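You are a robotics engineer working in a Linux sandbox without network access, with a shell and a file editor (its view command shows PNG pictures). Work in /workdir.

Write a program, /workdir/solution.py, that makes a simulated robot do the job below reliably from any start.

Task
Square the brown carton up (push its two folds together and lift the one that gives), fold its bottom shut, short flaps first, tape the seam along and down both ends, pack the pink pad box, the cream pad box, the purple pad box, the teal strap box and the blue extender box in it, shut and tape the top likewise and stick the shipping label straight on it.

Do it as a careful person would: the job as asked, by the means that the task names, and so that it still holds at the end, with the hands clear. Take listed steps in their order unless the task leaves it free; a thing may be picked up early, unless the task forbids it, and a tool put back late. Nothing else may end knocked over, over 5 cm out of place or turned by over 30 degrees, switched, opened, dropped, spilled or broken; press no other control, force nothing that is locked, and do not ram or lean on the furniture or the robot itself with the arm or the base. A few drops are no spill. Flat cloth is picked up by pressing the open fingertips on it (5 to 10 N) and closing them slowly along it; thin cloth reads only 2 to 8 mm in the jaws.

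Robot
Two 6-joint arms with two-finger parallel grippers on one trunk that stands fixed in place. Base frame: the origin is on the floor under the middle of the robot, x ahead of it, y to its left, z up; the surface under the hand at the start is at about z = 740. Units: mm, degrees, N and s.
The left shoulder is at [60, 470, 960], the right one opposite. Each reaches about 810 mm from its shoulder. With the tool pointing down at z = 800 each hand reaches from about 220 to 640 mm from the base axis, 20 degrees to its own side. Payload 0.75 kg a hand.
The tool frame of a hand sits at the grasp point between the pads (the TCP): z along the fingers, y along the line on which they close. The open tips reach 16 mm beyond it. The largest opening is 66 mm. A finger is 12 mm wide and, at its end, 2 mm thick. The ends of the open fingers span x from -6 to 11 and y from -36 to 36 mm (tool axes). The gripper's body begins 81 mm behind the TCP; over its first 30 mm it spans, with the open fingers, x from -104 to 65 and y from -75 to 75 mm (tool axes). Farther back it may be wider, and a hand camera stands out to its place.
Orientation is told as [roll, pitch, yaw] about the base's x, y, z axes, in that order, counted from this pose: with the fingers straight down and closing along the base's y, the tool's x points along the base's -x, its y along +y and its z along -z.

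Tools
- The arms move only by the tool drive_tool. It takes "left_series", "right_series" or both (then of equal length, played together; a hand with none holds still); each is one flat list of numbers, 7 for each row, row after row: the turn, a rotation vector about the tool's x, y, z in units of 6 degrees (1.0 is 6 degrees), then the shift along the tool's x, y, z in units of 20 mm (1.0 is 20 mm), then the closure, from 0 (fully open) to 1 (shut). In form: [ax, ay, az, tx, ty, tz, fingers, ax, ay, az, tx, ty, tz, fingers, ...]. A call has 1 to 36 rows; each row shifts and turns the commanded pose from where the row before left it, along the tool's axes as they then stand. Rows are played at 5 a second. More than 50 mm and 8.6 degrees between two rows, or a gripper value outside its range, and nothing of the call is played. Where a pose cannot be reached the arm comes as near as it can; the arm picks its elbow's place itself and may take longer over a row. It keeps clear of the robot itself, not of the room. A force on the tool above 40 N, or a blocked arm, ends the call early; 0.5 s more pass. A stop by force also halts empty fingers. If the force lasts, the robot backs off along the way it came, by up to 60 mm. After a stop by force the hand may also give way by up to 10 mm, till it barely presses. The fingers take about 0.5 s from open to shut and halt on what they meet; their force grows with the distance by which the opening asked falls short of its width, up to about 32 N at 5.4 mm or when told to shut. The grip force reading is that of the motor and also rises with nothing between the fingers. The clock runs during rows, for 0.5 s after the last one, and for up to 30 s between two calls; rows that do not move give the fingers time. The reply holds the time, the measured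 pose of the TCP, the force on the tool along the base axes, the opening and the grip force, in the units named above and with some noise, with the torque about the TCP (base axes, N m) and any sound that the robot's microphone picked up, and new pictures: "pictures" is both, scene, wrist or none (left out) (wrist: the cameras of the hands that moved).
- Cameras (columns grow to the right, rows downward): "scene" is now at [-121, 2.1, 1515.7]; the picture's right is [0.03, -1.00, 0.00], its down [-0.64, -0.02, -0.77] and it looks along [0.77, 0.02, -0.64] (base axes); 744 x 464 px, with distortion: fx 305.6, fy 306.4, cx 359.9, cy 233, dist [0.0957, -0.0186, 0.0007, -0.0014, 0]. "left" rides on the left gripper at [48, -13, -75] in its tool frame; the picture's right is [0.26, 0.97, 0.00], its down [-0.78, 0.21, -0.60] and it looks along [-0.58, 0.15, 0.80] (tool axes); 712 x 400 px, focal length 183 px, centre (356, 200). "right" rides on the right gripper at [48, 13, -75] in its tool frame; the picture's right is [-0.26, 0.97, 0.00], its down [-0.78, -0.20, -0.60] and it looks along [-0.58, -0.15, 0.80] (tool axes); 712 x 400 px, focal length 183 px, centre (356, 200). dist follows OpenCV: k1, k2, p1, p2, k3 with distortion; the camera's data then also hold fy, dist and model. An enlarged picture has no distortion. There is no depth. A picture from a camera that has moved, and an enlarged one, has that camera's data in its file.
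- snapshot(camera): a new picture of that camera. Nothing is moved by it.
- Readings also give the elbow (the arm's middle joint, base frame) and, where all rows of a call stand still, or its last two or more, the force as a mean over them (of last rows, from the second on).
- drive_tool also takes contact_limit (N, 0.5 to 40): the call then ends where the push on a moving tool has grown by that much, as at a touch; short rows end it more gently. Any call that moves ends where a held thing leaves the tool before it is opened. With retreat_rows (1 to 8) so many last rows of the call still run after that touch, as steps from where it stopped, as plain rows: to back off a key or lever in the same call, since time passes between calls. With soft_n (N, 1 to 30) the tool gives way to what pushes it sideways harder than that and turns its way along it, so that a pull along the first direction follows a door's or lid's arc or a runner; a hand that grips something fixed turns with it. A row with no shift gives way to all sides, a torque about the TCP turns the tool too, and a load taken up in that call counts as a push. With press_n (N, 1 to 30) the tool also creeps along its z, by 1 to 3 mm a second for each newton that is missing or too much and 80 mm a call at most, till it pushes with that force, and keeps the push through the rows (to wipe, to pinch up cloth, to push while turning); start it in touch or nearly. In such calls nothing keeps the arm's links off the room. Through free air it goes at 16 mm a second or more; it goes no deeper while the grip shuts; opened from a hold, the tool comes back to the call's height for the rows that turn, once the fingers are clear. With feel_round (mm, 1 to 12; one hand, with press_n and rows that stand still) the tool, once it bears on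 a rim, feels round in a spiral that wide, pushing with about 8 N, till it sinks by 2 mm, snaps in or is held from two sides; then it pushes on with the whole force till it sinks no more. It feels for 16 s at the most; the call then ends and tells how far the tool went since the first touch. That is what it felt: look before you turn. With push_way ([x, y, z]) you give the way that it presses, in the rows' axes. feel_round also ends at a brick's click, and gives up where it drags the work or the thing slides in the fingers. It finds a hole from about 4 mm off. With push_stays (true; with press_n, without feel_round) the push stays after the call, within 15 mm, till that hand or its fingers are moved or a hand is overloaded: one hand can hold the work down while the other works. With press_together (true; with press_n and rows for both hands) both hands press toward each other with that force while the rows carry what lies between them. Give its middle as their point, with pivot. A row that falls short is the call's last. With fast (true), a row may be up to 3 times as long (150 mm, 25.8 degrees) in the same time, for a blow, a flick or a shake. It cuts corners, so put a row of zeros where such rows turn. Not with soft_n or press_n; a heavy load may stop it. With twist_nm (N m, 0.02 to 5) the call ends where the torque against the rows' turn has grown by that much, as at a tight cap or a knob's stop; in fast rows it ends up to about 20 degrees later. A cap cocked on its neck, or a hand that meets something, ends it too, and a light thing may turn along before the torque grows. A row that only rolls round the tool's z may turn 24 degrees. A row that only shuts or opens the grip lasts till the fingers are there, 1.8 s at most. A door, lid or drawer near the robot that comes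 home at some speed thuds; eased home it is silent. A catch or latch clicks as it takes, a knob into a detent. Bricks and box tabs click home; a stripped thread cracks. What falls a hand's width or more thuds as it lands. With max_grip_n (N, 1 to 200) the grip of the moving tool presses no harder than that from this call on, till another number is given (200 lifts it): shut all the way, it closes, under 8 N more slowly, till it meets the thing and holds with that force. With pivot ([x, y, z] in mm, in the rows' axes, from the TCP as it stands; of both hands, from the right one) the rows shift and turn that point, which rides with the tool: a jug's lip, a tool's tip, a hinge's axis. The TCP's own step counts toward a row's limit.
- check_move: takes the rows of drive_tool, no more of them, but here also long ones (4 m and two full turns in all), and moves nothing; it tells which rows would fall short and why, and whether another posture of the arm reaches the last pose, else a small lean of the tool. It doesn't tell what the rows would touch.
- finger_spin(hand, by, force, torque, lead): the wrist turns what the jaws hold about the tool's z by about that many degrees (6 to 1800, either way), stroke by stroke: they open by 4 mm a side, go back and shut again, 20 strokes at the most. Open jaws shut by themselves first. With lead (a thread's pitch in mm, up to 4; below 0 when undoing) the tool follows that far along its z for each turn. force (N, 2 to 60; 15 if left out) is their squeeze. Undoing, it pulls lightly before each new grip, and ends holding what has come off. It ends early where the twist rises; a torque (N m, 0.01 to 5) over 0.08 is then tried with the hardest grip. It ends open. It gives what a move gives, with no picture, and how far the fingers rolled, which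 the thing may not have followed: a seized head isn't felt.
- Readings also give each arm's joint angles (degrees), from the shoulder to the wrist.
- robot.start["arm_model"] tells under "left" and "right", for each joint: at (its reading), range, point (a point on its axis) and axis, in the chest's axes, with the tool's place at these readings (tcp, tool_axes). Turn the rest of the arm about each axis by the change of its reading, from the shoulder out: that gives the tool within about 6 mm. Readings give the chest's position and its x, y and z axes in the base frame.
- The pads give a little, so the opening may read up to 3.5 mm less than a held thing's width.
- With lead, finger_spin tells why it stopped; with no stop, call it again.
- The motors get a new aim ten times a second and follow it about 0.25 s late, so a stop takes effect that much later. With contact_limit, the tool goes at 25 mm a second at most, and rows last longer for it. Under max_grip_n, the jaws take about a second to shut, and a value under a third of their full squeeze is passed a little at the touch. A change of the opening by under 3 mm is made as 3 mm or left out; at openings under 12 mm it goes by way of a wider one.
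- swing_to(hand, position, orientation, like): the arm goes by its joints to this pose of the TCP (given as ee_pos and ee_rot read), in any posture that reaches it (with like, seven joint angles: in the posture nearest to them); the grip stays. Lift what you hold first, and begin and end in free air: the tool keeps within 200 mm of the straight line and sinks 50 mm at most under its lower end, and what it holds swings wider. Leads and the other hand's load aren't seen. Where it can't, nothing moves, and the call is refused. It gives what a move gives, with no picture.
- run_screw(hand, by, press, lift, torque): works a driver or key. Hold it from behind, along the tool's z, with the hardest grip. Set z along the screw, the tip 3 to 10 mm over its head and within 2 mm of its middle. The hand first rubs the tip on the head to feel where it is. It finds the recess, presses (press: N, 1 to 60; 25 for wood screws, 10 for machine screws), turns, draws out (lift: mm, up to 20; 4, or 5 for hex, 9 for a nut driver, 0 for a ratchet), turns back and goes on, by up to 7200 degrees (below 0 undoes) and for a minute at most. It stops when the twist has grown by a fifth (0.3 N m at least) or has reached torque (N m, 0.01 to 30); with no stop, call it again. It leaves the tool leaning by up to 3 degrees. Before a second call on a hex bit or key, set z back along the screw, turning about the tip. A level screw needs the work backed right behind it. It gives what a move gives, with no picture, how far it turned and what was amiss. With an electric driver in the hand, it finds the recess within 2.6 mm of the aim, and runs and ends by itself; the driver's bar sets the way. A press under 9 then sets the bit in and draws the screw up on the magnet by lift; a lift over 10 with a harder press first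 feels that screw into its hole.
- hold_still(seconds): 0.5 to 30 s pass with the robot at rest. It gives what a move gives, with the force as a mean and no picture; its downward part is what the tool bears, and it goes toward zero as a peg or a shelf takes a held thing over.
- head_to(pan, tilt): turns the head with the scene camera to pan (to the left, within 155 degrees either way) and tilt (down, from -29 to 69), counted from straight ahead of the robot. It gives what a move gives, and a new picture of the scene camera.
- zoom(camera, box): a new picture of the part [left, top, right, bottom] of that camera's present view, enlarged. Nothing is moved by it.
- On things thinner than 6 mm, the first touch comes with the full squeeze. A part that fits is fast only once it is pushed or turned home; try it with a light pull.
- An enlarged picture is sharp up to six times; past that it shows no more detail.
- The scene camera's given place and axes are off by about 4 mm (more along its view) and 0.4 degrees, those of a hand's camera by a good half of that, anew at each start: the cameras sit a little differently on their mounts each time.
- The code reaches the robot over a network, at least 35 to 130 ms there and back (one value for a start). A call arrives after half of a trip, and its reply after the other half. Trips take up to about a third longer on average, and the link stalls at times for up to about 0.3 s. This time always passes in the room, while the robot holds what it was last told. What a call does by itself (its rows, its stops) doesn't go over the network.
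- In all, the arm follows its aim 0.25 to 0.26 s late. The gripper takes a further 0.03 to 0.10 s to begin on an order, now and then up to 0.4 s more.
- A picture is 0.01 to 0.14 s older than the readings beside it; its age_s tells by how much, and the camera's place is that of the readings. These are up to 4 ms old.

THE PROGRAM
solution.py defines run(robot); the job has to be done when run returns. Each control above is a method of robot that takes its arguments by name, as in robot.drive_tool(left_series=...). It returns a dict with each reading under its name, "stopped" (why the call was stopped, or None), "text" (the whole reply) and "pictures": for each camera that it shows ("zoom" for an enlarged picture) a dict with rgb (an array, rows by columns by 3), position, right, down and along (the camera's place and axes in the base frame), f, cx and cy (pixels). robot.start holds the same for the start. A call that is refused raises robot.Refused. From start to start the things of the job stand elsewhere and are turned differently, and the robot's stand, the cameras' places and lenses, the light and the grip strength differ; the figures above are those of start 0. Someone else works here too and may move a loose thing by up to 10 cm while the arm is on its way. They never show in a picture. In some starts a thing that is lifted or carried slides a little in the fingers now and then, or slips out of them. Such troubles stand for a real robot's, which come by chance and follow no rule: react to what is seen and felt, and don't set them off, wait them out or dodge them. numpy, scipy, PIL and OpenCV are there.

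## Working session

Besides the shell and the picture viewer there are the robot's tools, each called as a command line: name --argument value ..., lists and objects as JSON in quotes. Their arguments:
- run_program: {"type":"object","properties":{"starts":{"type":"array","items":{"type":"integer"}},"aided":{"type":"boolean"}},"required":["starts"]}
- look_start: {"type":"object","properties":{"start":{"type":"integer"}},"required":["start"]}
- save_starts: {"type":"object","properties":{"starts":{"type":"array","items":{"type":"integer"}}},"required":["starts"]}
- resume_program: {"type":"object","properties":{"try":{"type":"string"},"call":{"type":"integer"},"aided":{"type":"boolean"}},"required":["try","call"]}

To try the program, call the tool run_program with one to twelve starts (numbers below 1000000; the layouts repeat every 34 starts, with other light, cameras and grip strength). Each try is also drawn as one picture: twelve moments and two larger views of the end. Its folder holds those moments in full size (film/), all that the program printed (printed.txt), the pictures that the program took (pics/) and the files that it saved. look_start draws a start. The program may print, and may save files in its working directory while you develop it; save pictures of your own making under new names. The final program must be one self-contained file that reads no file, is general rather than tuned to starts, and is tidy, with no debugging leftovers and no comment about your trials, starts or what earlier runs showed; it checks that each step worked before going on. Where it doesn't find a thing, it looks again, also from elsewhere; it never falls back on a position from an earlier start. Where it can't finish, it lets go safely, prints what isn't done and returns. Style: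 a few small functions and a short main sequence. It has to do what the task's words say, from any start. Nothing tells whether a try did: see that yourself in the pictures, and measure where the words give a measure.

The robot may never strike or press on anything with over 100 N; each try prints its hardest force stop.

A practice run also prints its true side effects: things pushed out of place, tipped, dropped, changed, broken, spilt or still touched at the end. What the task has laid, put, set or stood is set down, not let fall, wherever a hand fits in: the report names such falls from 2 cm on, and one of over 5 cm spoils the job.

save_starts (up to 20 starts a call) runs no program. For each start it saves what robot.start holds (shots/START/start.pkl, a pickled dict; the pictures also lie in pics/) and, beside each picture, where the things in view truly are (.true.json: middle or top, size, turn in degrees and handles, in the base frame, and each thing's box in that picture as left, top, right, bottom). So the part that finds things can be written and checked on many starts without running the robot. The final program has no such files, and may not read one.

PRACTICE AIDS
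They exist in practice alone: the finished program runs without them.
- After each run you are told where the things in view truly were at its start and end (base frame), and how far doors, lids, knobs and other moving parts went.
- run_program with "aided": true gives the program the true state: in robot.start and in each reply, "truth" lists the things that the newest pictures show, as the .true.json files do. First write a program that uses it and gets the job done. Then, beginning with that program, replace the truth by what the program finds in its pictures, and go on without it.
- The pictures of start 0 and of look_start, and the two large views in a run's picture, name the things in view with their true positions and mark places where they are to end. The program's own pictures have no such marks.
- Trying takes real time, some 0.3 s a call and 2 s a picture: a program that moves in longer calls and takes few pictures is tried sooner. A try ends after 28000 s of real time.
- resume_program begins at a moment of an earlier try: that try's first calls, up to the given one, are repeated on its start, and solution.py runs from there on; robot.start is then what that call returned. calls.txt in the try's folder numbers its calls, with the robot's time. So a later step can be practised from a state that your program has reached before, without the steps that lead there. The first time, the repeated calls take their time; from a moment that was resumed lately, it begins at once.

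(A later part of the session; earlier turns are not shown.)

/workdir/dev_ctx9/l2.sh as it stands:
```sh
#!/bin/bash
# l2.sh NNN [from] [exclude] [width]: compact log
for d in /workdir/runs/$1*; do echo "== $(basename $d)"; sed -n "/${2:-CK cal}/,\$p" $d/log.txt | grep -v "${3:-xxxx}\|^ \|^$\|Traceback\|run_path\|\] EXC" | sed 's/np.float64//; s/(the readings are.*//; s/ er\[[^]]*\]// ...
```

```bash
cd /workdir && sed -n 1,420p dev/steps.py
```

```text
# ---------------------------------------------------------------- handling the carton

def still_there(rig, name):
    """Looks once more just before a thing is touched, and fails if it now shows up elsewhere."""
    place = rig.places[name]
    seen, quality = locate(rig.zoom(surroundings(name, place, 110), margin=0), name, place, 110)
    if quality > SURE and apart(seen, place) > 10:
        raise Failed(f"the {name} has been moved")


def look_closely(rig, arm, name, place, grasp, back, solids=None):
    """Brings a hand to so far behind its pose grasp(place), and finds the thing anew with its camera."""
    p, R = grasp(place)
    rig.enter({arm: [(p - back * R[:, 2], R, OPEN), (p, R)]})
    seen, quality = locate(rig.snap(arm.hand), name, place, 25, 8, solids)
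    note("  seen", place, seen, thing(rig, name))
    if quality < SURE or apart(seen, place) > 25:
        raise Failed(f"the {name} has been moved")
    return seen


def tips(arm):
    return arm.pose[0] + 16 * arm.pose[1][:, 2]


def both(rig, *poses):
    """The ways of both arms through poses that are given as functions of the hand."""
    return {arm: [pose(hand) for pose in poses] for hand, arm in rig.arms.items()}


def slide_flat_carton(rig):
    """Slides the flat carton under the fingertips to where both hands get at its folds."""
    on = lambda place, up: lambda hand: on_flat(hand, place, up)
    flat = find(rig, "flat carton")
    goal = squaring_place(rig, flat)
    for _ in range(3):
        if apart(flat, goal) < 9:
            break
        rig.enter(both(rig, on(flat, 40), on(goal, 0)))
        still_there(rig, "flat carton")
        rig.move(both(rig, *(on(place, -5) for place in np.linspace(flat, goal, 6))), step=10)
        rig.show("  slid " + state(rig))
        rig.settle(rig.left, rig.right, within=3, ways=vec(1, 1, 0, 0, 0, 0))
        rig.show("  slid " + state(rig))
        rig.left.trim = rig.right.trim = np.zeros(6)
        rig.move(both(rig, on(goal, -5), on(goal, 50)), step=15)
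        park(rig, *HANDS)
        flat = find(rig, "flat carton")
    return flat


def part_folds(rig, flat):
    """Feels for the table at both folds, pushes these together and lifts the right one. Returns where the carton then lies."""
    left, right, along = rig.left, rig.right, frame(flat)[1][:, 0]
    up, lag = ((2, 23), (0, 23), (3.5, 20), (-1.5, 27), (2, 28))[rig.attempt]
    beside = at_fold(flat, 2, -16)
    still_there(rig, "flat carton")
    rig.move({left: [behind_fold(flat, 2, 0, 10)], right: [raised(beside, 5)]}, step=5)
    rig.settle(left, right, tries=2)
    rig.press_in(lambda depth: {left: behind_fold(flat, 2, 0, -depth)}, range(-2, 9, 2), 5)
    rig.press_in(lambda depth: {right: raised(beside, -depth)}, range(4, 15, 2), 4)
    up += right.pose[0][2] - beside[0][2]
    rig.show(f"  stands {up:.1f}")
    lifted = lambda angle, press: raised(at_fold(flat, angle, press), up)
    rig.go(right, lifted(2, -16))
    press = rig.press_in(lambda depth: {right: lifted(2, depth)}, range(0, 58, 3), lag)
    shift = (tips(right) - frame(flat)[0]) @ along - 203
    rig.show(f"squeezed {press} {shift:.1f} " + state(rig))
    flat = flat + shift * along
    way = [lifted(angle, np.interp(angle, [8, 25, 40], [press + shift, 4, 0])) for angle in (*range(3, 10), *np.arange(10, 51, 2.5))]
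    rig.play({right: way})
    with suppress(Failed):
        if find_opened(rig, flat)[1] > 25:
            return flat
    rig.play({right: [at_fold(flat, angle, 0) for angle in range(48, 3, -4)]})
    raise Failed("the carton has not opened")


def raise_walls(rig, flat, angle, slide):
    """Lifts the right fold from this angle on, and leans the walls over till their creases keep them upright."""
    left, right, along = rig.left, rig.right, frame(flat)[1][:, 0]
    rig.enter({left: [behind_fold(flat, angle, 0, 50), behind_fold(flat, angle), behind_fold(flat, 90, slide)],
               right: [raised(at_fold(flat, angle, -16), 50), *(at_fold(flat, a, 0, slide * (a > 50)) for a in (angle, 90, 135))]})
    rig.move({left: [behind_fold(flat, angle, 0, 22)], right: [raised(at_fold(flat, angle, -16), 16)]}, step=20)
    rig.settle(left, right)
    if angle < 8:
        pushed = part_folds(rig, flat)
        flat, slide = pushed, slide + (flat - pushed) @ along
    else:
        rig.move({left: [behind_fold(flat, angle, 0, 2)], right: [at_fold(flat, angle, -16)]}, step=5)
        rig.go(right, *(at_fold(flat, a, np.interp(a, [25, 40], [8, 0])) for a in np.linspace(angle, max(angle, 50), 12)), step=6)
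    angles = np.linspace(max(angle, 50), 90, 24)
    shares = np.interp(angles, [50, 76], [0, 1])
    rig.play({left: [behind_fold(flat, a, slide * s + 4 * min(1, 5 * s), min(12, 120 * s)) for a, s in zip(angles, shares)],
              right: [at_fold(flat, a, 0, slide * s) for a, s in zip([*angles, 92, 94], [*shares, 1, 1])]})
    rig.show(f"  upright {state(rig)}")
    press = rig.press_in(lambda depth: {right: at_fold(flat, 95, depth, slide)}, range(2, 15, 2), 8)
    rig.shift(left, 120 * Z - 60 * along)
    rig.leave(left)
    rig.play({right: [at_fold(flat, a, press, slide) for a in range(98, 138, 3)]})
    rig.show(f"  over {state(rig)}", right)
    rig.call("hold_still", seconds=8)
    rig.play({right: [at_fold(flat, a, np.interp(a, [80, 92, 98], [-9, 0, press]), slide) for a in range(137, 79, -3)]})
    rig.shift(right, 50 * Z + 50 * along)


def square_up(rig):
    """Raises the walls, from wherever they are, unless they stand square."""
    def look():
        park(rig, *HANDS)
        rig.places["carton"], angle = find_opened(rig, rig.places.get("carton", rig.places["flat carton"]))
        return rig.places["carton"], angle

    place, angle = look()
    if angle < 8:
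        rig.places["flat carton"] = place
        raise_walls(rig, slide_flat_carton(rig), 2, SLIDE)
    elif abs(angle - 90) > 7:
        raise_walls(rig, place + turn(Z, place[2]) @ X * 85 * (1 - cos(angle)), min(angle, 88), SLIDE * (angle < 50) / 2)
    if abs(look()[1] - 90) > 7:
        raise Failed("the carton does not stay square")


def true_up(rig, place):
    """Shifts the clasping hands past each other till the carton, which stands on its open flaps, has no skew."""
    shape = lambda v: placed([solid + np.outer(solid[:, 1], X) * sin(v[3]) for solid in carton(FLAP, FLAP)], *v[:3])
    for _ in range(4):
        target = Target(rig.zoom(np.vstack(shape([*place, 0]))), "card")
        (*place, skew), match = fit([target], shape, [*place, 0], [10, 10, 5, 5], (25, 15, 8, 4))
        note(f"  skew {vec(*place, skew)} {match} {state(rig)}")
        if abs(skew) < 1.2:
            break
        across = turn(Z, place[2]) @ Y * LONG * sin(np.clip(skew, -6, 6))
        rig.move({arm: [(arm.goal[0] + across * side, arm.goal[1])] for arm, side in ((rig.left, 1), (rig.right, -1))}, step=3)


def carry(rig, name, end, heights, touch, angles):
    """Clasps the carton by its end walls and sets it down at the place end, rolling it away from the robot between two angles.

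    heights are those of its walls' middle at 0 and at 90 degrees; touch is where it is held at 0, from that middle.
    """
    start = find(rig, name, rig.places["carton"])

    def held(share, lift, gap):
        angle = np.interp(share, [0, 1], angles)
        height = heights[0] * cos(angle) + heights[1] * sin(angle) + lift
        middle, R = frame(start + (end - start) * min(1, 2 * share), TABLE + height)
        return {arm: clasp(arm.hand, middle + R @ turn(X, -angle) @ touch, R, 90 - angle, gap) for arm in rig.arms.values()}

    each = lambda *rows: {arm: [row[arm] for row in rows] for arm in rig.arms.values()}
    rig.enter(each(held(0, 0, 25), *(held(share, 25, -8) for share in np.linspace(0, 1, 5)), held(1, 0, 8)))
    still_there(rig, name)
    rig.settle(rig.left, rig.right, within=3)
    gap = -rig.press_in(lambda depth: held(0, 0, -depth), range(0, 17, 2), 15)
    steps = [(0, 8), (0, 16), *((share, 25) for share in np.linspace(0, 1, 25)), *((1, lift) for lift in (15, 10, 6, 3, 0, -2))]
    rig.play(each(*(held(*step, gap) for step in steps)))
    rig.places["carton"] = end
    rig.show(f"  down {state(rig)}")
    if name in ("lying carton", "carton with its bottom open"):
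        true_up(rig, end)
    back = lambda arm, by, up: (arm.goal[0] - own_end(arm.hand, frame(end)[1]) @ X * (by - gap) + up * Z, arm.goal[1])
    rig.move({arm: [back(arm, 8, 0), back(arm, 20, 35)] for arm in rig.arms.values()}, step=5)
    park(rig, *HANDS)


def tumble(rig, before, after, end, heights, touch):
    """Rolls the carton onto its next side and to the place end, unless it lies on that side already."""
    rolled = lambda: recognise(rig, (before, after), rig.places["carton"], 150) == after
    rig.work_place = end
    if not rolled():
        carry(rig, before, end, heights, touch, (0, 90))
        if not rolled():
            raise Failed("the carton has not rolled over")


def strayed(rig, side, creep=0):
    """Whether the carton, once it has crept so far, stands where it is hard to tape."""
    place = rig.places["carton"] + creep
    hard = min(taping_margins(rig, place, UNDER[side] + 2 * DEEP)) < -8
    return rig.attempt < 4 and (hard or apart(place, rig.work_place + CREEP) > 32)


def keep_in_reach(rig, side):
    """Finds the carton that has this side up, and lifts it back to the work place if it has strayed. Returns the state of its flaps."""
    def look():
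        name = recognise(rig, [f"carton with its {side} {state}" for state in ("open", "loose", "shut")], rig.places["carton"])
        rig.places["carton"] = find(rig, name, rig.places["carton"])
        return name

    name = look()
    creep = CREEP * ("open" in name)
    if strayed(rig, side, creep):
        carry(rig, name, rig.work_place + CREEP - creep, (0, UNDER[side] + DEEP), vec(0, -34 * (side == "top"), 55), (90, 90))
        name = look()
    return name.split()[-1]


def turn_bottom_up(rig):
    tumble(rig, "lying carton", "carton with its bottom open", bottom_up_place(rig), (WIDE, DEEP + FLAP), 55 * Z)


# ---------------------------------------------------------------- folding and taping

def pinch_long_flaps(rig, rim, R):
    """Folds in the short flaps, then takes the long ones low down, which keeps the short ones under, and starts them."""
    short = lambda angle: lambda hand: short_flap(hand, rim, R, angle)
    long = lambda angle, up, *closure: lambda hand: long_flap(hand, rim, R, angle, 40, up, *closure)
    rig.play(both(rig, *map(short, range(-20, 106, 8))))
    rig.call("hold_still", seconds=5)
    note("  short " + state(rig))
    rig.move(both(rig, short(30), lambda hand: raised(short(30)(hand), 70), long(0, 110, OPEN), long(0, 50)), step=20)
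    rig.move(both(rig, long(0, 50, opening(16)), long(0, 0)), step=8)
    rig.settle(rig.left, rig.right, within=2.5)
    rig.play(both(rig, *[long(0, 0, SHUT)] * 3, *(long(angle, 0) for angle in range(0, 51, 5))))
    rig.call("hold_still", seconds=2)
    note("  rolled " + state(rig))


def leave_long_flap(rig, arm, rim, R):
    rig.go(arm, long_flap(arm.hand, rim, R, 24, 40, 0))
    rig.grip(arm, opening(24))
    rig.go(arm, long_flap(arm.hand, rim, R, 22, 35, 45), step=10)
    rig.go(arm, long_flap(arm.hand, rim, R, 22, -35, 80), step=15)


def find_rim(rig, side, state, *args, **options):
    """The middle of the carton's rim and its axes, with this side up and its flaps in this state."""
    place = rig.places["carton"] = find(rig, f"carton with its {side} {state}", rig.places["carton"], *args, **options)
    return frame(place, TABLE + UNDER[side] + 2 * DEEP)


def fold_flaps(rig, side):
    """Folds the short flaps in, then the long ones, and leaves the left hand on these."""
    left, right = rig.left, rig.right
    rim, R = find_rim(rig, side, "open")
    ways = {arm: [*(short_flap(arm.hand, rim, R, a) for a in (-25, 105)),
                  *(long_flap(arm.hand, rim, R, a, 40, up) for a, up in ((0, 110), (0, 0), (50, 0)))] for arm in (left, right)}
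    ways[right] += [far_flap(rim, R, 0), far_flap(rim, R, 90)]
    rig.enter(ways)
    still_there(rig, f"carton with its {side} open")
    pinch_long_flaps(rig, rim, R)
    leave_long_flap(rig, right, rim, R)
    rig.go(right, raised(right.goal, 45), raised(far_flap(rim, R, 5), 60), far_flap(rim, R, 5), step=20)
    note("  behind " + state(rig))
    rig.go(right, *(far_flap(rim, R, angle) for angle in range(12, 91, 6)), far_flap(rim, R, 90, 18), step=7)
    note("  far " + state(rig))
    leave_long_flap(rig, left, rim, R)
    rim, R = find_rim(rig, side, "ajar", 50, 16, free=())
    rig.swing(left, *near_flap(rim, R, 10, -35)[:2], (False, True))
    rig.grip(left, OPEN)
    rig.go(left, near_flap(rim, R, 10), step=15)
    note("  round " + state(rig))
    rig.go(left, *(near_flap(rim, R, angle) for angle in range(18, 91, 6)), step=7)
    rig.bear(left, HOLD)
    rig.shift(right, 60 * Z)
    park(rig, "right")


def hold_shut(rig, side, state):
    """Leaves the left hand holding all four flaps down; those that have been folded before need only a push."""
    if state == "open":
        return fold_flaps(rig, side)
    pose = near_flap(*find_rim(rig, side, state), 90)
    rig.enter({rig.left: [raised(pose, 75), pose]})
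    rig.go(rig.left, pose, step=6)
    rig.bear(rig.left, HOLD)


def held_gun(arm, grip):
    """The pose of the gun in this hand."""
    p, R = arm.pose
    return p - R @ grip[1].T @ grip[0], R @ grip[1].T


def measure_grip(rig, grip):
    """How the gun truly sits in the right hand. It may have slid along its handle and swung about the pads."""
    def slipped(v):
        return grip[0] + v[:3], grip[1] @ spin(v[3:])

    if not 12 < rig.right.width < 30:
        raise Failed("the tape gun is not in the hand")
    shape = lambda v: moved(whole_gun(), *held_gun(rig.right, slipped(v)))
    target = Target(rig.zoom(np.vstack(shape(np.zeros(6))), margin=0.25), "tape")
    found = []
    for slide, _, pivot in sorted(block((0, -14, -28, 12), (0,), (0, 8, -8, 18, 30, 45)), key=norm):
        values, (match,) = fit([target], shape, vec(slide, 0, 0, 0, pivot, 0), [4, 2, 2, 2, 8, 4], (45, 30, 15, 8, 4))
        found.append((match, values))
        if match > 0.55:
            break
    match, values = max(found, key=lambda trial: trial[0])
    note(f"  grip {values} {match:.2f} n {len(found)}", gunlog(rig, grip=slipped(values)))
    return slipped(values) if match > 0.3 else grip


def take_gun(rig):
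    """Picks up the tape gun by its handle. Returns how it sits in the hand."""
    right = rig.right
    place = look_closely(rig, right, "tape gun", find(rig, "tape gun", free=("right",)), on_gun, 170)
    pose = on_gun(place)
    rig.go(right, (*raised(pose, 70), opening(46)), raised(pose, 40), step=15)
    rig.settle(right)
    rig.go(right, pose, step=8)
    rig.settle(right)
    note("  at gun", gunlog(rig))
    rig.take(right, on_gun(place, GUN_HUNG))
    rig.gun_home = place if rig.gun_home is None else rig.gun_home
    rig.go(right, raised(pose, 40), step=5)
    rig.go(right, raised(pose, 260), step=15)
    return measure_grip(rig, GUN_GRIP)


def roll_gun(rig, rim, R, grip, *stops, twist=0):
    """Takes the roller through these stops, steering it back onto the seam at each. Returns the sounds heard.

    The hand is twisted about its fingers by twist, which presses the roller on a wall as the jaws give.
    """
    right, heard = rig.right, []
    for at in stops:
        try:
            heard += rig.go(right, gun_on(rim, R, *at, (grip[0], grip[1] @ turn(Z, twist))), step=5)
        except Failed:
            if right.width < 12:
                raise
        astray = right.miss.reshape(2, 3) @ R * [[0, 1, 0], [1, 0, 1]]
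        right.trim = np.clip(right.trim + 0.7 * (astray @ R.T).ravel(), -15, 15)
        note(f"  roll {vec(*at).round()}", gunlog(rig, rim, R, grip))
    return heard


def watch_roller(rig, grip):
    """The grip, allowing for how far the gun has swung sideways in the jaws: the roller's black end shows it."""
    origin, axes = held_gun(rig.right, grip)
    end = origin + axes @ (ROLLER + 29 * Z)
    disc, guess = arc(0, 0, 12.5, range(0, 360, 30), (0,)) @ axes.T + (end[2] - TABLE) * Z, end * vec(1, 1, 0)
    place, quality = locate(rig.zoom(end + block((-60, 60), (-60, 60), (0,))), "roller", guess, 30, 0, [disc])
    aside = (place - guess)[:2] @ axes[:2, 2] * (quality > SURE)
    note(f"  aside {-aside:.0f} q {quality:.2f}")
    return grip[0], turn(Y, np.degrees(aside / 180)) @ grip[1]


def follow(rig, side):
    """The rim of the carton whose flaps are held shut, from what the hands leave in sight of their edges."""
    height = UNDER[side] + 2 * DEEP
    lid = lambda place: placed(cuboid(2 * LONG, 2 * WIDE, 1, height), *place)
    target = Target(rig.zoom(lid(rig.places["carton"])[0], margin=0.25), "card")
    place, (match,) = fit([target], lid, rig.places["carton"], [10, 10, 4], (45, 25, 12, 6, 4))
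    note(f"  follow {place} {match:.2f}", thing(rig, "inside top"))
    if match > 0.2:
        rig.places["carton"] = place
    return frame(rig.places["carton"], TABLE + height)


def hold_beyond_seam(rig, rim, R):
    """Moves the left hand out of the gun's way, and lets it bear on the carton again."""
    left, pose = rig.left, beyond_seam(rim, R)
    rig.bear(left, 0)
    rig.shift(left, 50 * Z)
    rig.swing(left, *raised(pose, 50)[:2], (False, True))
    rig.go(left, raised(pose, 8), step=15)
    rig.go(left, pose, step=4)
    with suppress(Failed):
        rig.bear(left, HOLD)
    rig.show("  bears " + state(rig), left)


def tape_right_end(rig, rim, R, grip):
    """Presses the roller on the right wall till the tape takes, and rolls it up and over the rim."""
    roll = partial(roll_gun, rig, rim, R, grip)
    roll((LONG + 25, -28, 9))
    with suppress(Failed):
        rig.settle(rig.right)
    twist = next((twist for twist in range(0, 22, 3) if "rip" in roll((LONG, -28, 9), twist=twist)), None)
    if twist is None:
        roll((LONG + 25, -28, 9))
        raise Failed("the tape does not take")
    roll((LONG - 3, -17, 9), (LONG - 3, -6, 9), twist=twist)
    roll((LONG - 4, -4, 10), (LONG + 5, 6, 12), (LONG - 4, 22, 14))


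def tape_along(rig, rim, R, grip, *places):
    """Rolls the tape along the seam, watching the roller. Returns how the gun then sits in the hand."""
    for along in places:
        grip = watch_roller(rig, grip)
        roll_gun(rig, rim, R, grip, (along, -2, 12))
    return grip


def tape_left_end(rig, rim, R, grip):
    """Swings the roller over the rim, presses it on the left wall, first high up, then lower down, and tips the blade onto the tape."""
    def takes(height, twist):
        """The twist makes the gun swing toward the robot, so the hand moves the other way."""
        return "rip" in roll_gun(rig, rim + (3 + 1.55 * twist) * R[:, 1], R, grip, (-LONG, height, 51), twist=-twist)

    rig.right.trim = np.zeros(6)
    roll_gun(rig, rim, R, grip, (-LONG - 10, 14, 25), (-LONG - 20, 2, 46))
    with suppress(Failed):
        rig.settle(rig.right, within=3)
    grip = measure_grip(rig, (grip[0], turn(Y, 3) @ grip[1]))
    roll_gun(rig, rim + 3 * R[:, 1], R, grip, (-LONG - 18, -2, 47))
    twist = next((twist for twist in range(0, 27, 2) if takes(-2, twist)), 18)
    any(takes(height, twist + more) for more, height in ((0, -16), (1, -24), (3, -26), (5, -20), (8, -26), (11, -22)))
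    any("snap" in roll_gun(rig, rim + 1.5 * twist * R[:, 1], R, grip, (4 - LONG, -34, lean), twist=-twist / 2) for lean in (48, 42, 34, 26, 18))
    rig.go(rig.right, *(gun_on(rim, R, *at, grip) for at in ((-LONG - 35, -30, 36), (-LONG - 35, 70, 30), (LONG + 45, 110, 20))), step=15)


def run_tape(rig, side, grip):
    """Lays one strip of tape up the right end, along the seam and down the left end."""
    tape_right_end(rig, *follow(rig, side), grip)
    grip, seam = measure_grip(rig, grip), follow(rig, side)
    roll_gun(rig, *seam, grip, (105, 18, 12), (103, 9, 12), (101, 3, 12), (98, -2, 12))
    grip = tape_along(rig, *seam, grip, 75, 50)
    hold_beyond_seam(rig, *seam)
    seam = follow(rig, side)
    tape_left_end(rig, *seam, tape_along(rig, *seam, grip, 23, -3, -29, -55, -81, -108))


def taped(view, rim, R, xs, zs):
    """Whether the seam is of a warmer colour than the card beside it at all these places."""
```

```bash
cd /workdir && sed -n 420,690p dev/steps.py
```

```text
    """Whether the seam is of a warmer colour than the card beside it at all these places."""
    warm = lambda *ys: view.sample(tints(view.colour)[1], view.project(rim + block(xs, ys, zs) @ R.T))
    note("  warm", view.camera, np.round([warm(-7, 7).min(), warm(-7, 7).max(), np.median(warm(-50, 50))], 2).astype(str))
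    return warm(-7, 7).min() > np.median(warm(-50, 50)) + 0.25


def is_taped(rig, side):
    """Looks at the seam from above, and at each end from the hand on that side."""
    rim, R = find_rim(rig, side, "shut")
    whole = taped(rig.zoom(rim + block((-LONG, LONG), (-55, 55), (0,)) @ R.T), rim, R, range(-110, 111, 20), (3.5,))
    for arm, end in (rig.left, -1), (rig.right, 1):
        wall, eye = rim + R @ vec(end * LONG, 0, -25), rim + R @ vec(end * (LONG + 100), -20, 100)
        rig.swing(arm, eye, aim(wall - eye, -end * R[:, 1]), (False, True))
        rig.grip(arm, OPEN)
        whole &= taped(rig.snap(arm.hand), rim, R, (end * LONG,), (-10, -22, -32))
        park(rig, arm.hand)
    return whole


def put_gun(rig, place):
    """Lays the tape gun down at this place."""
    right, pose = rig.right, on_gun(place, GUN_HUNG)
    rig.enter({right: [raised(pose, 220), pose]})
    pose = on_gun(place, measure_grip(rig, GUN_HUNG))
    rig.go(right, raised(pose, 25), step=15)
    rig.settle(right)
    rig.go(right, raised(pose, -3), step=5)
    note("  down", gunlog(rig), thing(rig, "tape gun"))
    rig.release(right, 46)
    rig.shift(right, 70 * Z)
    park(rig, "right")
    find(rig, "tape gun", place, 60, free=("right",))


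def tape_seam(rig, side):
    """Takes the gun and tapes the seam that the left hand holds shut."""
    rim, R = follow(rig, side)
    grip = take_gun(rig)
    rig.enter({rig.right: stroke(rim, R, grip)})
    run_tape(rig, side, measure_grip(rig, grip))


def close(rig, side):
    """Folds and tapes one side. Until the top is done, the gun is laid where it is out of the way."""
    state = keep_in_reach(rig, side)
    if state == "shut" and is_taped(rig, side):
        return
    hold_shut(rig, side, state)
    ck("held_" + side)
    if strayed(rig, side):
        raise Failed("the carton has strayed")
    attempt(rig, tape_seam, side, hands=("right",), tries=3)
    rig.bear(rig.left, 0)
    park(rig, "left")
    put_gun(rig, rig.gun_home if side == "top" else vec(480, min(rig.gun_home[1], -560), 5))
    if not is_taped(rig, side):
        raise Failed("the tape does not stick all along")


def return_gun(rig):
    """Sees to it that the tape gun lies where it lay at first."""
    astray = lambda: apart(find(rig, "tape gun"), rig.gun_home) > 35
    if astray():
        take_gun(rig)
        put_gun(rig, rig.gun_home)
        if astray():
            raise Failed("the tape gun is not in its place")


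def lay_on_side(rig):
    tumble(rig, "carton with its bottom shut", "lying taped carton", upright_place(rig), (DEEP + FLAP, WIDE), vec(0, -50, 15))


def stand_upright(rig):
    tumble(rig, "lying taped carton", "carton with its top open", upright_place(rig), (WIDE, DEEP + 3.5), vec(0, -34, 55))


# ---------------------------------------------------------------- packing

def check_held(arm, name):
    if abs(arm.width - GOODS[name][1]) > 6:
        raise Failed(f"the {name} box is not in the hand")


def take_box(rig, arm, name, place, lean):
    """Takes a box by its long sides, after a last look from the hand."""
    foot = foot_at(rig, place)
    grasp = lambda place: on_box(name, place, foot, lean)
    pose = grasp(look_closely(rig, arm, name, place, grasp, 105, cuboid(*GOODS[name], foot)))
    for up in (35, 21):
        rig.go(arm, raised(pose, up), step=12)
        rig.settle(arm)
    rig.go(arm, pose, step=4)
    rig.show("  astride", arm)
    if arm.miss[2] < -10.5:
        raise Failed(f"a finger has landed on the {name} box")
    rig.settle(arm, within=2.5, tries=1)
    rig.show("  at box", arm)
    rig.take(arm, pose, 14)
    check_held(arm, name)
    rig.go(arm, raised(pose, 60), step=10)
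    rig.leave(arm)
    check_held(arm, name)


def put_box(rig, arm, name, above, high):
    """Takes the held box down through the poses above(height), from high up, and lets it go."""
    rig.enter({arm: [above(high), above(0)]})
    rig.settle(arm)
    check_held(arm, name)
    rig.go(arm, *(above(up) for up in (80, 15) if up < high), step=12)
    rig.settle(arm, within=2.5, tries=1)
    rig.go(arm, above(0), step=4)
    rig.show(f"  put {thing(rig, name)} {state(rig)}", arm)
    check_held(arm, name)
    rig.release(arm, GOODS[name][1] + 9)
    rig.go(arm, *(above(up) for up in (20, 80, high) if up <= high), step=12)


def pack(rig, name):
    """Puts a box in the carton with the right hand; the left one first brings it within its reach."""
    keep_in_reach(rig, "top")
    find(rig, name)
    place, lean, margin = grasp_choice(rig, "right", name, [20])
    if margin < 5:
        place, lean, _ = grasp_choice(rig, "left", name, [20, 30, 10, 40])
        spot = relay_place(rig, name, lean)
        take_box(rig, rig.left, name, place, lean)
        put_box(rig, rig.left, name, lambda up: on_box(name, spot, foot_at(rig, spot) + up, lean), 80)
        park(rig, "left")
        place = find(rig, name, spot, 40, 16)
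    take_box(rig, rig.right, name, place, 20)
    carton_place = find(rig, "carton with its top open", rig.places["carton"], free=())
    rig.places["carton"] = carton_place
    put_box(rig, rig.right, name, lambda up: in_slot(name, carton_place, up), 215)
    del rig.places[name]
    note("  packed", thing(rig, name), state(rig))
    park(rig, "right")


# ---------------------------------------------------------------- labelling

def hanging_label(arm, values):
    """The label in this hand: how it is shifted and turned between the fingers, and how far it droops."""
    along, across, twist, droop = values
    stiff = block((-38, 38), (0, 0.5), (-38, 0))
    limp = block((-38, 38), (0, 0.5), (0, 76)) @ turn(X, droop).T
    p, R = arm.pose
    return moved([stiff, limp], p + R @ vec(across, 0, 35 + along), R @ turn(Y, twist))


def take_label(rig):
    """Pinches the label's free end and draws it off the feeder."""
    right, place = rig.right, find(rig, "label")
    tilt = label_tilt(rig)
    at = lambda along, up, gap: on_label(place, TABLE + LABEL_LEVEL, along, up, tilt, gap)
    rig.enter({right: [at(-70, 25, 36), at(-43, -6, 36)]})
    still_there(rig, "label")
    rig.go(right, at(-68, -6, 36), step=10)
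    rig.settle(right)
    rig.go(right, at(-43, -6, 36), step=4)
    rig.settle(right, within=2.5, tries=1)
    rig.play({right: [at(*row) for row in np.linspace((-43, -6, 36), (-38, 6, 0), 7)]})
    rig.grip(right, SHUT)
    rig.go(right, at(-50, 30, 0), at(-65, 90, 0), step=5)
    note("  label", tilt, thing(rig, "label"))


def lay_label(rig, rim, R):
    """Lays the held label lengthwise on the near flap, far end first, and slips the fingers off it."""
    right, spot = rig.right, rig.places["carton"] + R @ vec(0, -42, 180)
    at = lambda along, up, gap=0: on_label(spot, rim[2] + 3.5, along, up, 25, gap)
    rig.enter({right: [at(-15, 90), at(-38, 0), at(-100, 0)]})
    rig.settle(right)
    expected = vec(0, 0, 0, 15)
    target = Target(rig.zoom(np.vstack(hanging_label(right, expected)), margin=0.5), "white")
    values, (match,) = fit([target], lambda v: hanging_label(right, v), expected, [6, 5, 6, 5], (45, 25, 12, 6, 4))
    note(f"  hanging {values} {match:.2f}", thing(rig, "shipping"))
    if match < 0.45:
        raise Failed("the label is not in the hand")
    slip = turn(Y, -values[2])
    held = lambda p, axes, closure: (p + axes @ (35 * Z - slip @ vec(values[1], 0, 35 + values[0])), axes @ slip, closure)
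    rig.go(right, held(*at(-15, 75)))
    rig.settle(right)
    rig.go(right, held(*at(-15, 55)), held(*at(-29, 30)), held(*at(-38, 5)), step=4)
    rig.grip(right, opening(10))
    rig.go(right, held(*at(-85, 10, 10)), step=3)
    rig.go(right, held(*at(-110, 60, 10)), step=10)
    park(rig, "right")


def stick_label(rig):
    rim, R = find_rim(rig, "top", "shut")
    take_label(rig)
    lay_label(rig, rim, R)


def press_label(rig):
    """Presses the label down from end to end, and checks that it sits straight."""
    _, R = find_rim(rig, "top", "shut")
    place = find(rig, "stuck label", rig.places["carton"] + R @ vec(0, -42, 0), 60, 24)
    dabs = [on_top(place, along, up) for along in (0, -24, -48, 24, 48) for up in (12, -3, -7, -7, 12)]
    rig.enter({rig.right: [raised(dabs[0], 20), *dabs]})
    rig.settle(rig.right)
    rig.go(rig.right, *dabs, step=7)
    rig.show(f"  pressed {thing(rig, 'shipping')} {state(rig)}", rig.right)
    park(rig, "right")
    find_rim(rig, "top", "shut")
    skew = find(rig, "stuck label", place, 40, 16)[2] - rig.places["carton"][2]
    note("  skew", skew)
    if abs(skew) > 6:
        print(f"The label sits {abs(skew):.0f} degrees askew.")


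# ---------------------------------------------------------------- the job

def set_down(rig, arm):
    """Puts what a hand holds back where it was taken; if the way there is barred, by way of the parking place."""
    for trial in range(8):
        with suppress(Failed):
            if arm.source is not None and arm.width > 10:
                if trial % 4 == 3:
                    park(rig, arm.hand)
                if arm.width < 30 and trial < 5:
                    return put_gun(rig, rig.places["tape gun"])
                rig.enter({arm: [raised(arm.source, 60), arm.source]})
                rig.go(arm, arm.source, step=6)
            return


def let_go(rig, hands=HANDS):
    """Takes the hands away, after setting down what they hold."""
    for arm in map(rig.arms.get, hands):
        arm.load = 0
        set_down(rig, arm)
        for back in (15, 10):
            with suppress(Failed):
                rig.release(arm, min(66, arm.width + 10))
                rig.go(arm, raised((arm.pose[0] - back * arm.pose[1][:, 2], arm.pose[1]), 20), step=10)
    for hand in hands * 2:
        with suppress(Failed):
            park(rig, hand)


def attempt(rig, step, *args, hands=HANDS, tries=5):
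    """Does a step; where it fails, lets go and begins it again."""
    for rig.attempt in range(tries):
        try:
            return step(rig, *args)
        except Failed as failure:
            print(f"{step.__name__}: {failure}")
            note("FAILED", step.__name__, failure, state(rig)); rig.show("  where"); rig.snap("scene")
            let_go(rig, hands)
    raise Failed(f"{step.__name__} did not work")


JOB = [(calibrate,), (survey,), (square_up,), (turn_bottom_up,), (close, "bottom"), (lay_on_side,), (stand_upright,),
       *((pack, name) for name in GOODS), (close, "top"), (stick_label,), (press_label,), (return_gun,)]


def run(robot):
    rig = Rig(robot)
    for done, step in enumerate(JOB):
        try:
            attempt(rig, *step)
        except Failed as failure:
            print(f"Stopped, as {failure}. Not done:", ", ".join(" ".join([step.__name__, *args]) for step, *args in JOB[done:]))
            return
```

```bash
cd /workdir && cat dev/l2.sh; for s in 70 72 73 74 75 78 79 71 76; do echo "== $s"; grep -n "FAILED" runs/100_start$s/log.txt | cut -c1-230; done
```

```text
#!/bin/bash
# l2.sh NNN [from] [exclude] [width]: compact log
for d in $([ -d /workdir/runs/$1 ] && echo /workdir/runs/$1 || ls -d /workdir/runs/$1*); do echo "== $(basename $d)"; sed -n "/${2:-CK cal}/,\$p" $d/log.txt | grep -v "${3:-xxxx}\|^ \|^$\|Traceback\|run_path\|\] EXC" | sed 's/np.float64//; s/(the readings are.*//; s/ er\[[^]]*\]//g; s/\.0\b//g; s/  */ /g; s/\[ /[/g' | awk '/ press [0-9]/{sub(/.*press/,""); printf "%s", $0; f=1; next} {if(f)print ""; f=0; print}' | cut -c1-${4:-230}; done
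== 70
40:[88] FAILED square_up a move was cut short: stopped in row 24 (right hand): the force on the tool passed its limit at 40 N (the readings are from after the stop); the commanded pose is now the measured one C [390.0, -70.0, 779.
94:[217] FAILED close a move was cut short: stopped in row 18 (right hand): the force on the tool passed its limit at 40 N (the readings are from after the stop); the commanded pose is now the measured one C [270.0, -246.0, 876.0]
124:[302] FAILED tape_seam the tape does not take C [204.0, -251.0, 876.0] -77.0 tilt 90 back.b=50 back.wall=92 front.b=88 left.b=92 left.wall=88 right.b=90
148:[376] FAILED tape_seam the tape does not take C [206.0, -249.0, 876.0] -76.0 tilt 90 back.b=50 back.wall=90 front.b=84 left.b=89 left.wall=90 right.b=89
171:[451] FAILED tape_seam the tape does not take C [206.0, -249.0, 876.0] -76.0 tilt 90 back.b=50 back.wall=90 front.b=84 left.b=89 left.wall=90 right.b=89
176:[480] FAILED close tape_seam did not work C [206.0, -249.0, 876.0] -76.0 tilt 90 back.b=50 back.wall=90 front.b=83 left.b=89 left.wall=90 right.b=89 right.wall=90
363:[861] FAILED pack the purple box is not in the hand C [429.0, -215.0, 792.0] -79.0 tilt 90 back.b=90 back.wall=90 front.b=90 left.b=90 left.wall=90
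433:[1043] FAILED close a move was cut short: stopped in row 18 (right hand): the force on the tool passed its limit at 45 N (the readings are from after the stop); the commanded pose is now the measured one C [425.0, -222.0, 792.
530:[1175] FAILED tape_seam a move was cut short: stopped in row 4 (right hand): the arm was blocked; the commanded pose is now the measured one C [386.0, -143.0, 792.0] -122.0 tilt 90 back.t=56 back.wall=91 front.t=90 left.t=90 l
553:[1229] FAILED tape_seam the tape does not take C [387.0, -150.0, 792.0] -124.0 tilt 90 back.t=47 back.wall=91 front.t=75 left.t=89 left.wall=89 right.t=89 right.wall=89
576:[1284] FAILED tape_seam the tape does not take C [387.0, -150.0, 792.0] -124.0 tilt 90 back.t=47 back.wall=91 front.b=90 front.t=74 left.t=89 left.wall=89 right.t=89 right.wall=89
581:[1305] FAILED close tape_seam did not work C [387.0, -150.0, 792.0] -124.0 tilt 90 back.t=47 back.wall=91 front.t=74 left.t=89 left.wall=89 right.t=89 right.wall=89
589:[1333] FAILED close a move was cut short: out of reach C [388.0, -150.0, 792.0] -123.0 tilt 90 back.t=47 back.wall=91 front.b=90 front.t=52 left.t=88 left.wall=89 right.t=88 right.wall=89
598:[1364] FAILED close a move was cut short: out of reach C [388.0, -150.0, 792.0] -123.0 tilt 90 back.t=47 back.wall=91 front.b=90 front.t=52 left.t=88 left.wall=89 right.t=88 right.wall=89
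687:[1513] FAILED close the tape does not stick all along C [387.0, -150.0, 792.0] -123.0 tilt 90 back.t=90 front.t=90 right.t=90 right.wall=89
== 72
61:[125] FAILED turn_bottom_up a move was cut short: stopped in row 33 (left hand): the force on the tool passed its limit at 40 N (the readings are from after the stop); the commanded pose is now the measured one C [263.0, -238.0
78:[172] FAILED close a move was cut short: stopped in row 18 (right hand): the force on the tool passed its limit at 40 N (the readings are from after the stop); the commanded pose is now the measured one C [251.0, -236.0, 876.0]
109:[243] FAILED tape_seam the tape does not take C [193.0, -231.0, 872.0] -82.0 tilt 89 back.b=70 back.wall=89 front.b=90 left.b=91 left.wall=91 right.b=90
138:[303] FAILED tape_seam the tape does not take C [177.0, -217.0, 871.0] -91.0 tilt 88 back.b=70 back.wall=89 front.b=90 left.b=91 left.wall=91 right.b=90
163:[362] FAILED tape_seam the tape does not take C [176.0, -217.0, 871.0] -91.0 tilt 88 back.b=71 back.wall=89 front.b=90 left.b=91 left.wall=91 right.b=90
168:[391] FAILED close tape_seam did not work C [176.0, -217.0, 871.0] -91.0 tilt 88 back.b=51 back.wall=89 front.b=88 left.b=90 left.wall=91 right.b=90
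== 73
249:[515] FAILED pack a move was cut short: stopped in row 2 (right hand): the force on the tool passed its limit at 49 N (the readings are from after the stop); the commanded pose is now the measured one C [487.0, -157.0, 792.0] 
319:[683] FAILED close a move was cut short: stopped in row 18 (right hand): the force on the tool passed its limit at 46 N (the readings are from after the stop); the commanded pose is now the measured one C [472.0, -188.0, 792.0
418:[861] FAILED close the tape does not stick all along C [393.0, -72.0, 792.0] -93.0 tilt 90 back.t=40 front.t=51 right.b=90 right.t=88 right.wall=90
== 74
221:[457] FAILED pack a finger has landed on the cream box C [480.0, -162.0, 792.0] -72.0 tilt 90 back.b=90 back.wall=89 front.b=90 left.b=90 left.wall=91
234:[479] FAILED pack a move was cut short: stopped in row 2 (left hand): the force on the tool passed its limit at 40 N (the readings are from after the stop); the commanded pose is now the measured one C [462.0, -178.0, 792.0] -
278:[600] FAILED pack a move was cut short: stopped in row 18 (right hand): the force on the tool passed its limit at 40 N (the readings are from after the stop); the commanded pose is now the measured one C [464.0, -183.0, 792.0]
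== 75
70:[164] FAILED close a move was cut short: stopped in row 3 (right hand): the force on the tool passed its limit at 40 N (the readings are from after the stop); the commanded pose is now the measured one C [287.0, -244.0, 897.0] 
81:[203] FAILED close the carton with its bottom open was not found C [342.0, -343.0, 742.0] -106.0 tilt 0 back.wall=91 front.b=20 left.b=85 right.b=80 right.wall=89
100:[237] FAILED close a move was cut short: stopped in row 31 (left hand): the force on the tool passed its limit at 40 N (the readings are from after the stop); the commanded pose is now the measured one C [425.0, -189.0, 742.0]
111:[272] FAILED close the carton with its bottom shut was not found C [426.0, -188.0, 742.0] -75.0 tilt 0 back.wall=89 front.b=6 left.b=58 right.b=79
122:[302] FAILED close the carton with its bottom shut was not found C [426.0, -188.0, 742.0] -75.0 tilt 0 back.wall=89 front.b=6 left.b=58 right.b=79
== 78
165:[319] FAILED close the tape does not stick all along C [248.0, -239.0, 872.0] -89.0 tilt 88 back.b=90 back.wall=88 front.b=90 left.b=90 right.b=90 right.wall=92
268:[496] FAILED close the tape does not stick all along C [257.0, -248.0, 872.0] -88.0 tilt 89 back.b=90 back.wall=88 front.b=90 left.b=90 right.b=90 right.wall=92
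313:[572] FAILED tape_seam a move was cut short: out of reach C [246.0, -231.0, 871.0] -93.0 tilt 88 back.b=90 back.wall=88 front.b=90 left.b=90 left.t=8 left.wall=92 right.b=90
== 79
305:[673] FAILED close a move was cut short: stopped in row 4 (right hand): the force on the tool passed its limit at 40 N (the readings are from after the stop); the commanded pose is now the measured one C [488.0, -143.0, 848.0]
320:[738] FAILED close the carton has strayed C [484.0, -158.0, 792.0] -83.0 tilt 90 back.b=90 back.t=90 back.wall=91 front.b=90 front.t=90 left.b=90 left.t=90 left.wall=89 right.b=90 right.t=90 right.wall=89
== 71
402:[815] FAILED close the tape does not stick all along C [475.0, -179.0, 792.0] -76.0 tilt 90 back.b=90 back.t=90 back.wall=89 front.t=90 left.t=90 right.t=90 right.wall=91
510:[981] FAILED close the tape does not stick all along C [475.0, -178.0, 792.0] -76.0 tilt 90 back.t=90 back.wall=89 front.t=90 left.t=90 right.t=90 right.wall=91
== 76
46:[103] FAILED square_up the carton does not stay square C [434.0, -39.0, 742.0] -82.0 tilt 0 right.wall=92
50:[118] FAILED square_up a move was cut short: stopped in row 10 (left hand): the force on the tool passed its limit at 40 N (the readings are from after the stop); the commanded pose is now the measured one C [435.0, -46.0, 742.
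```

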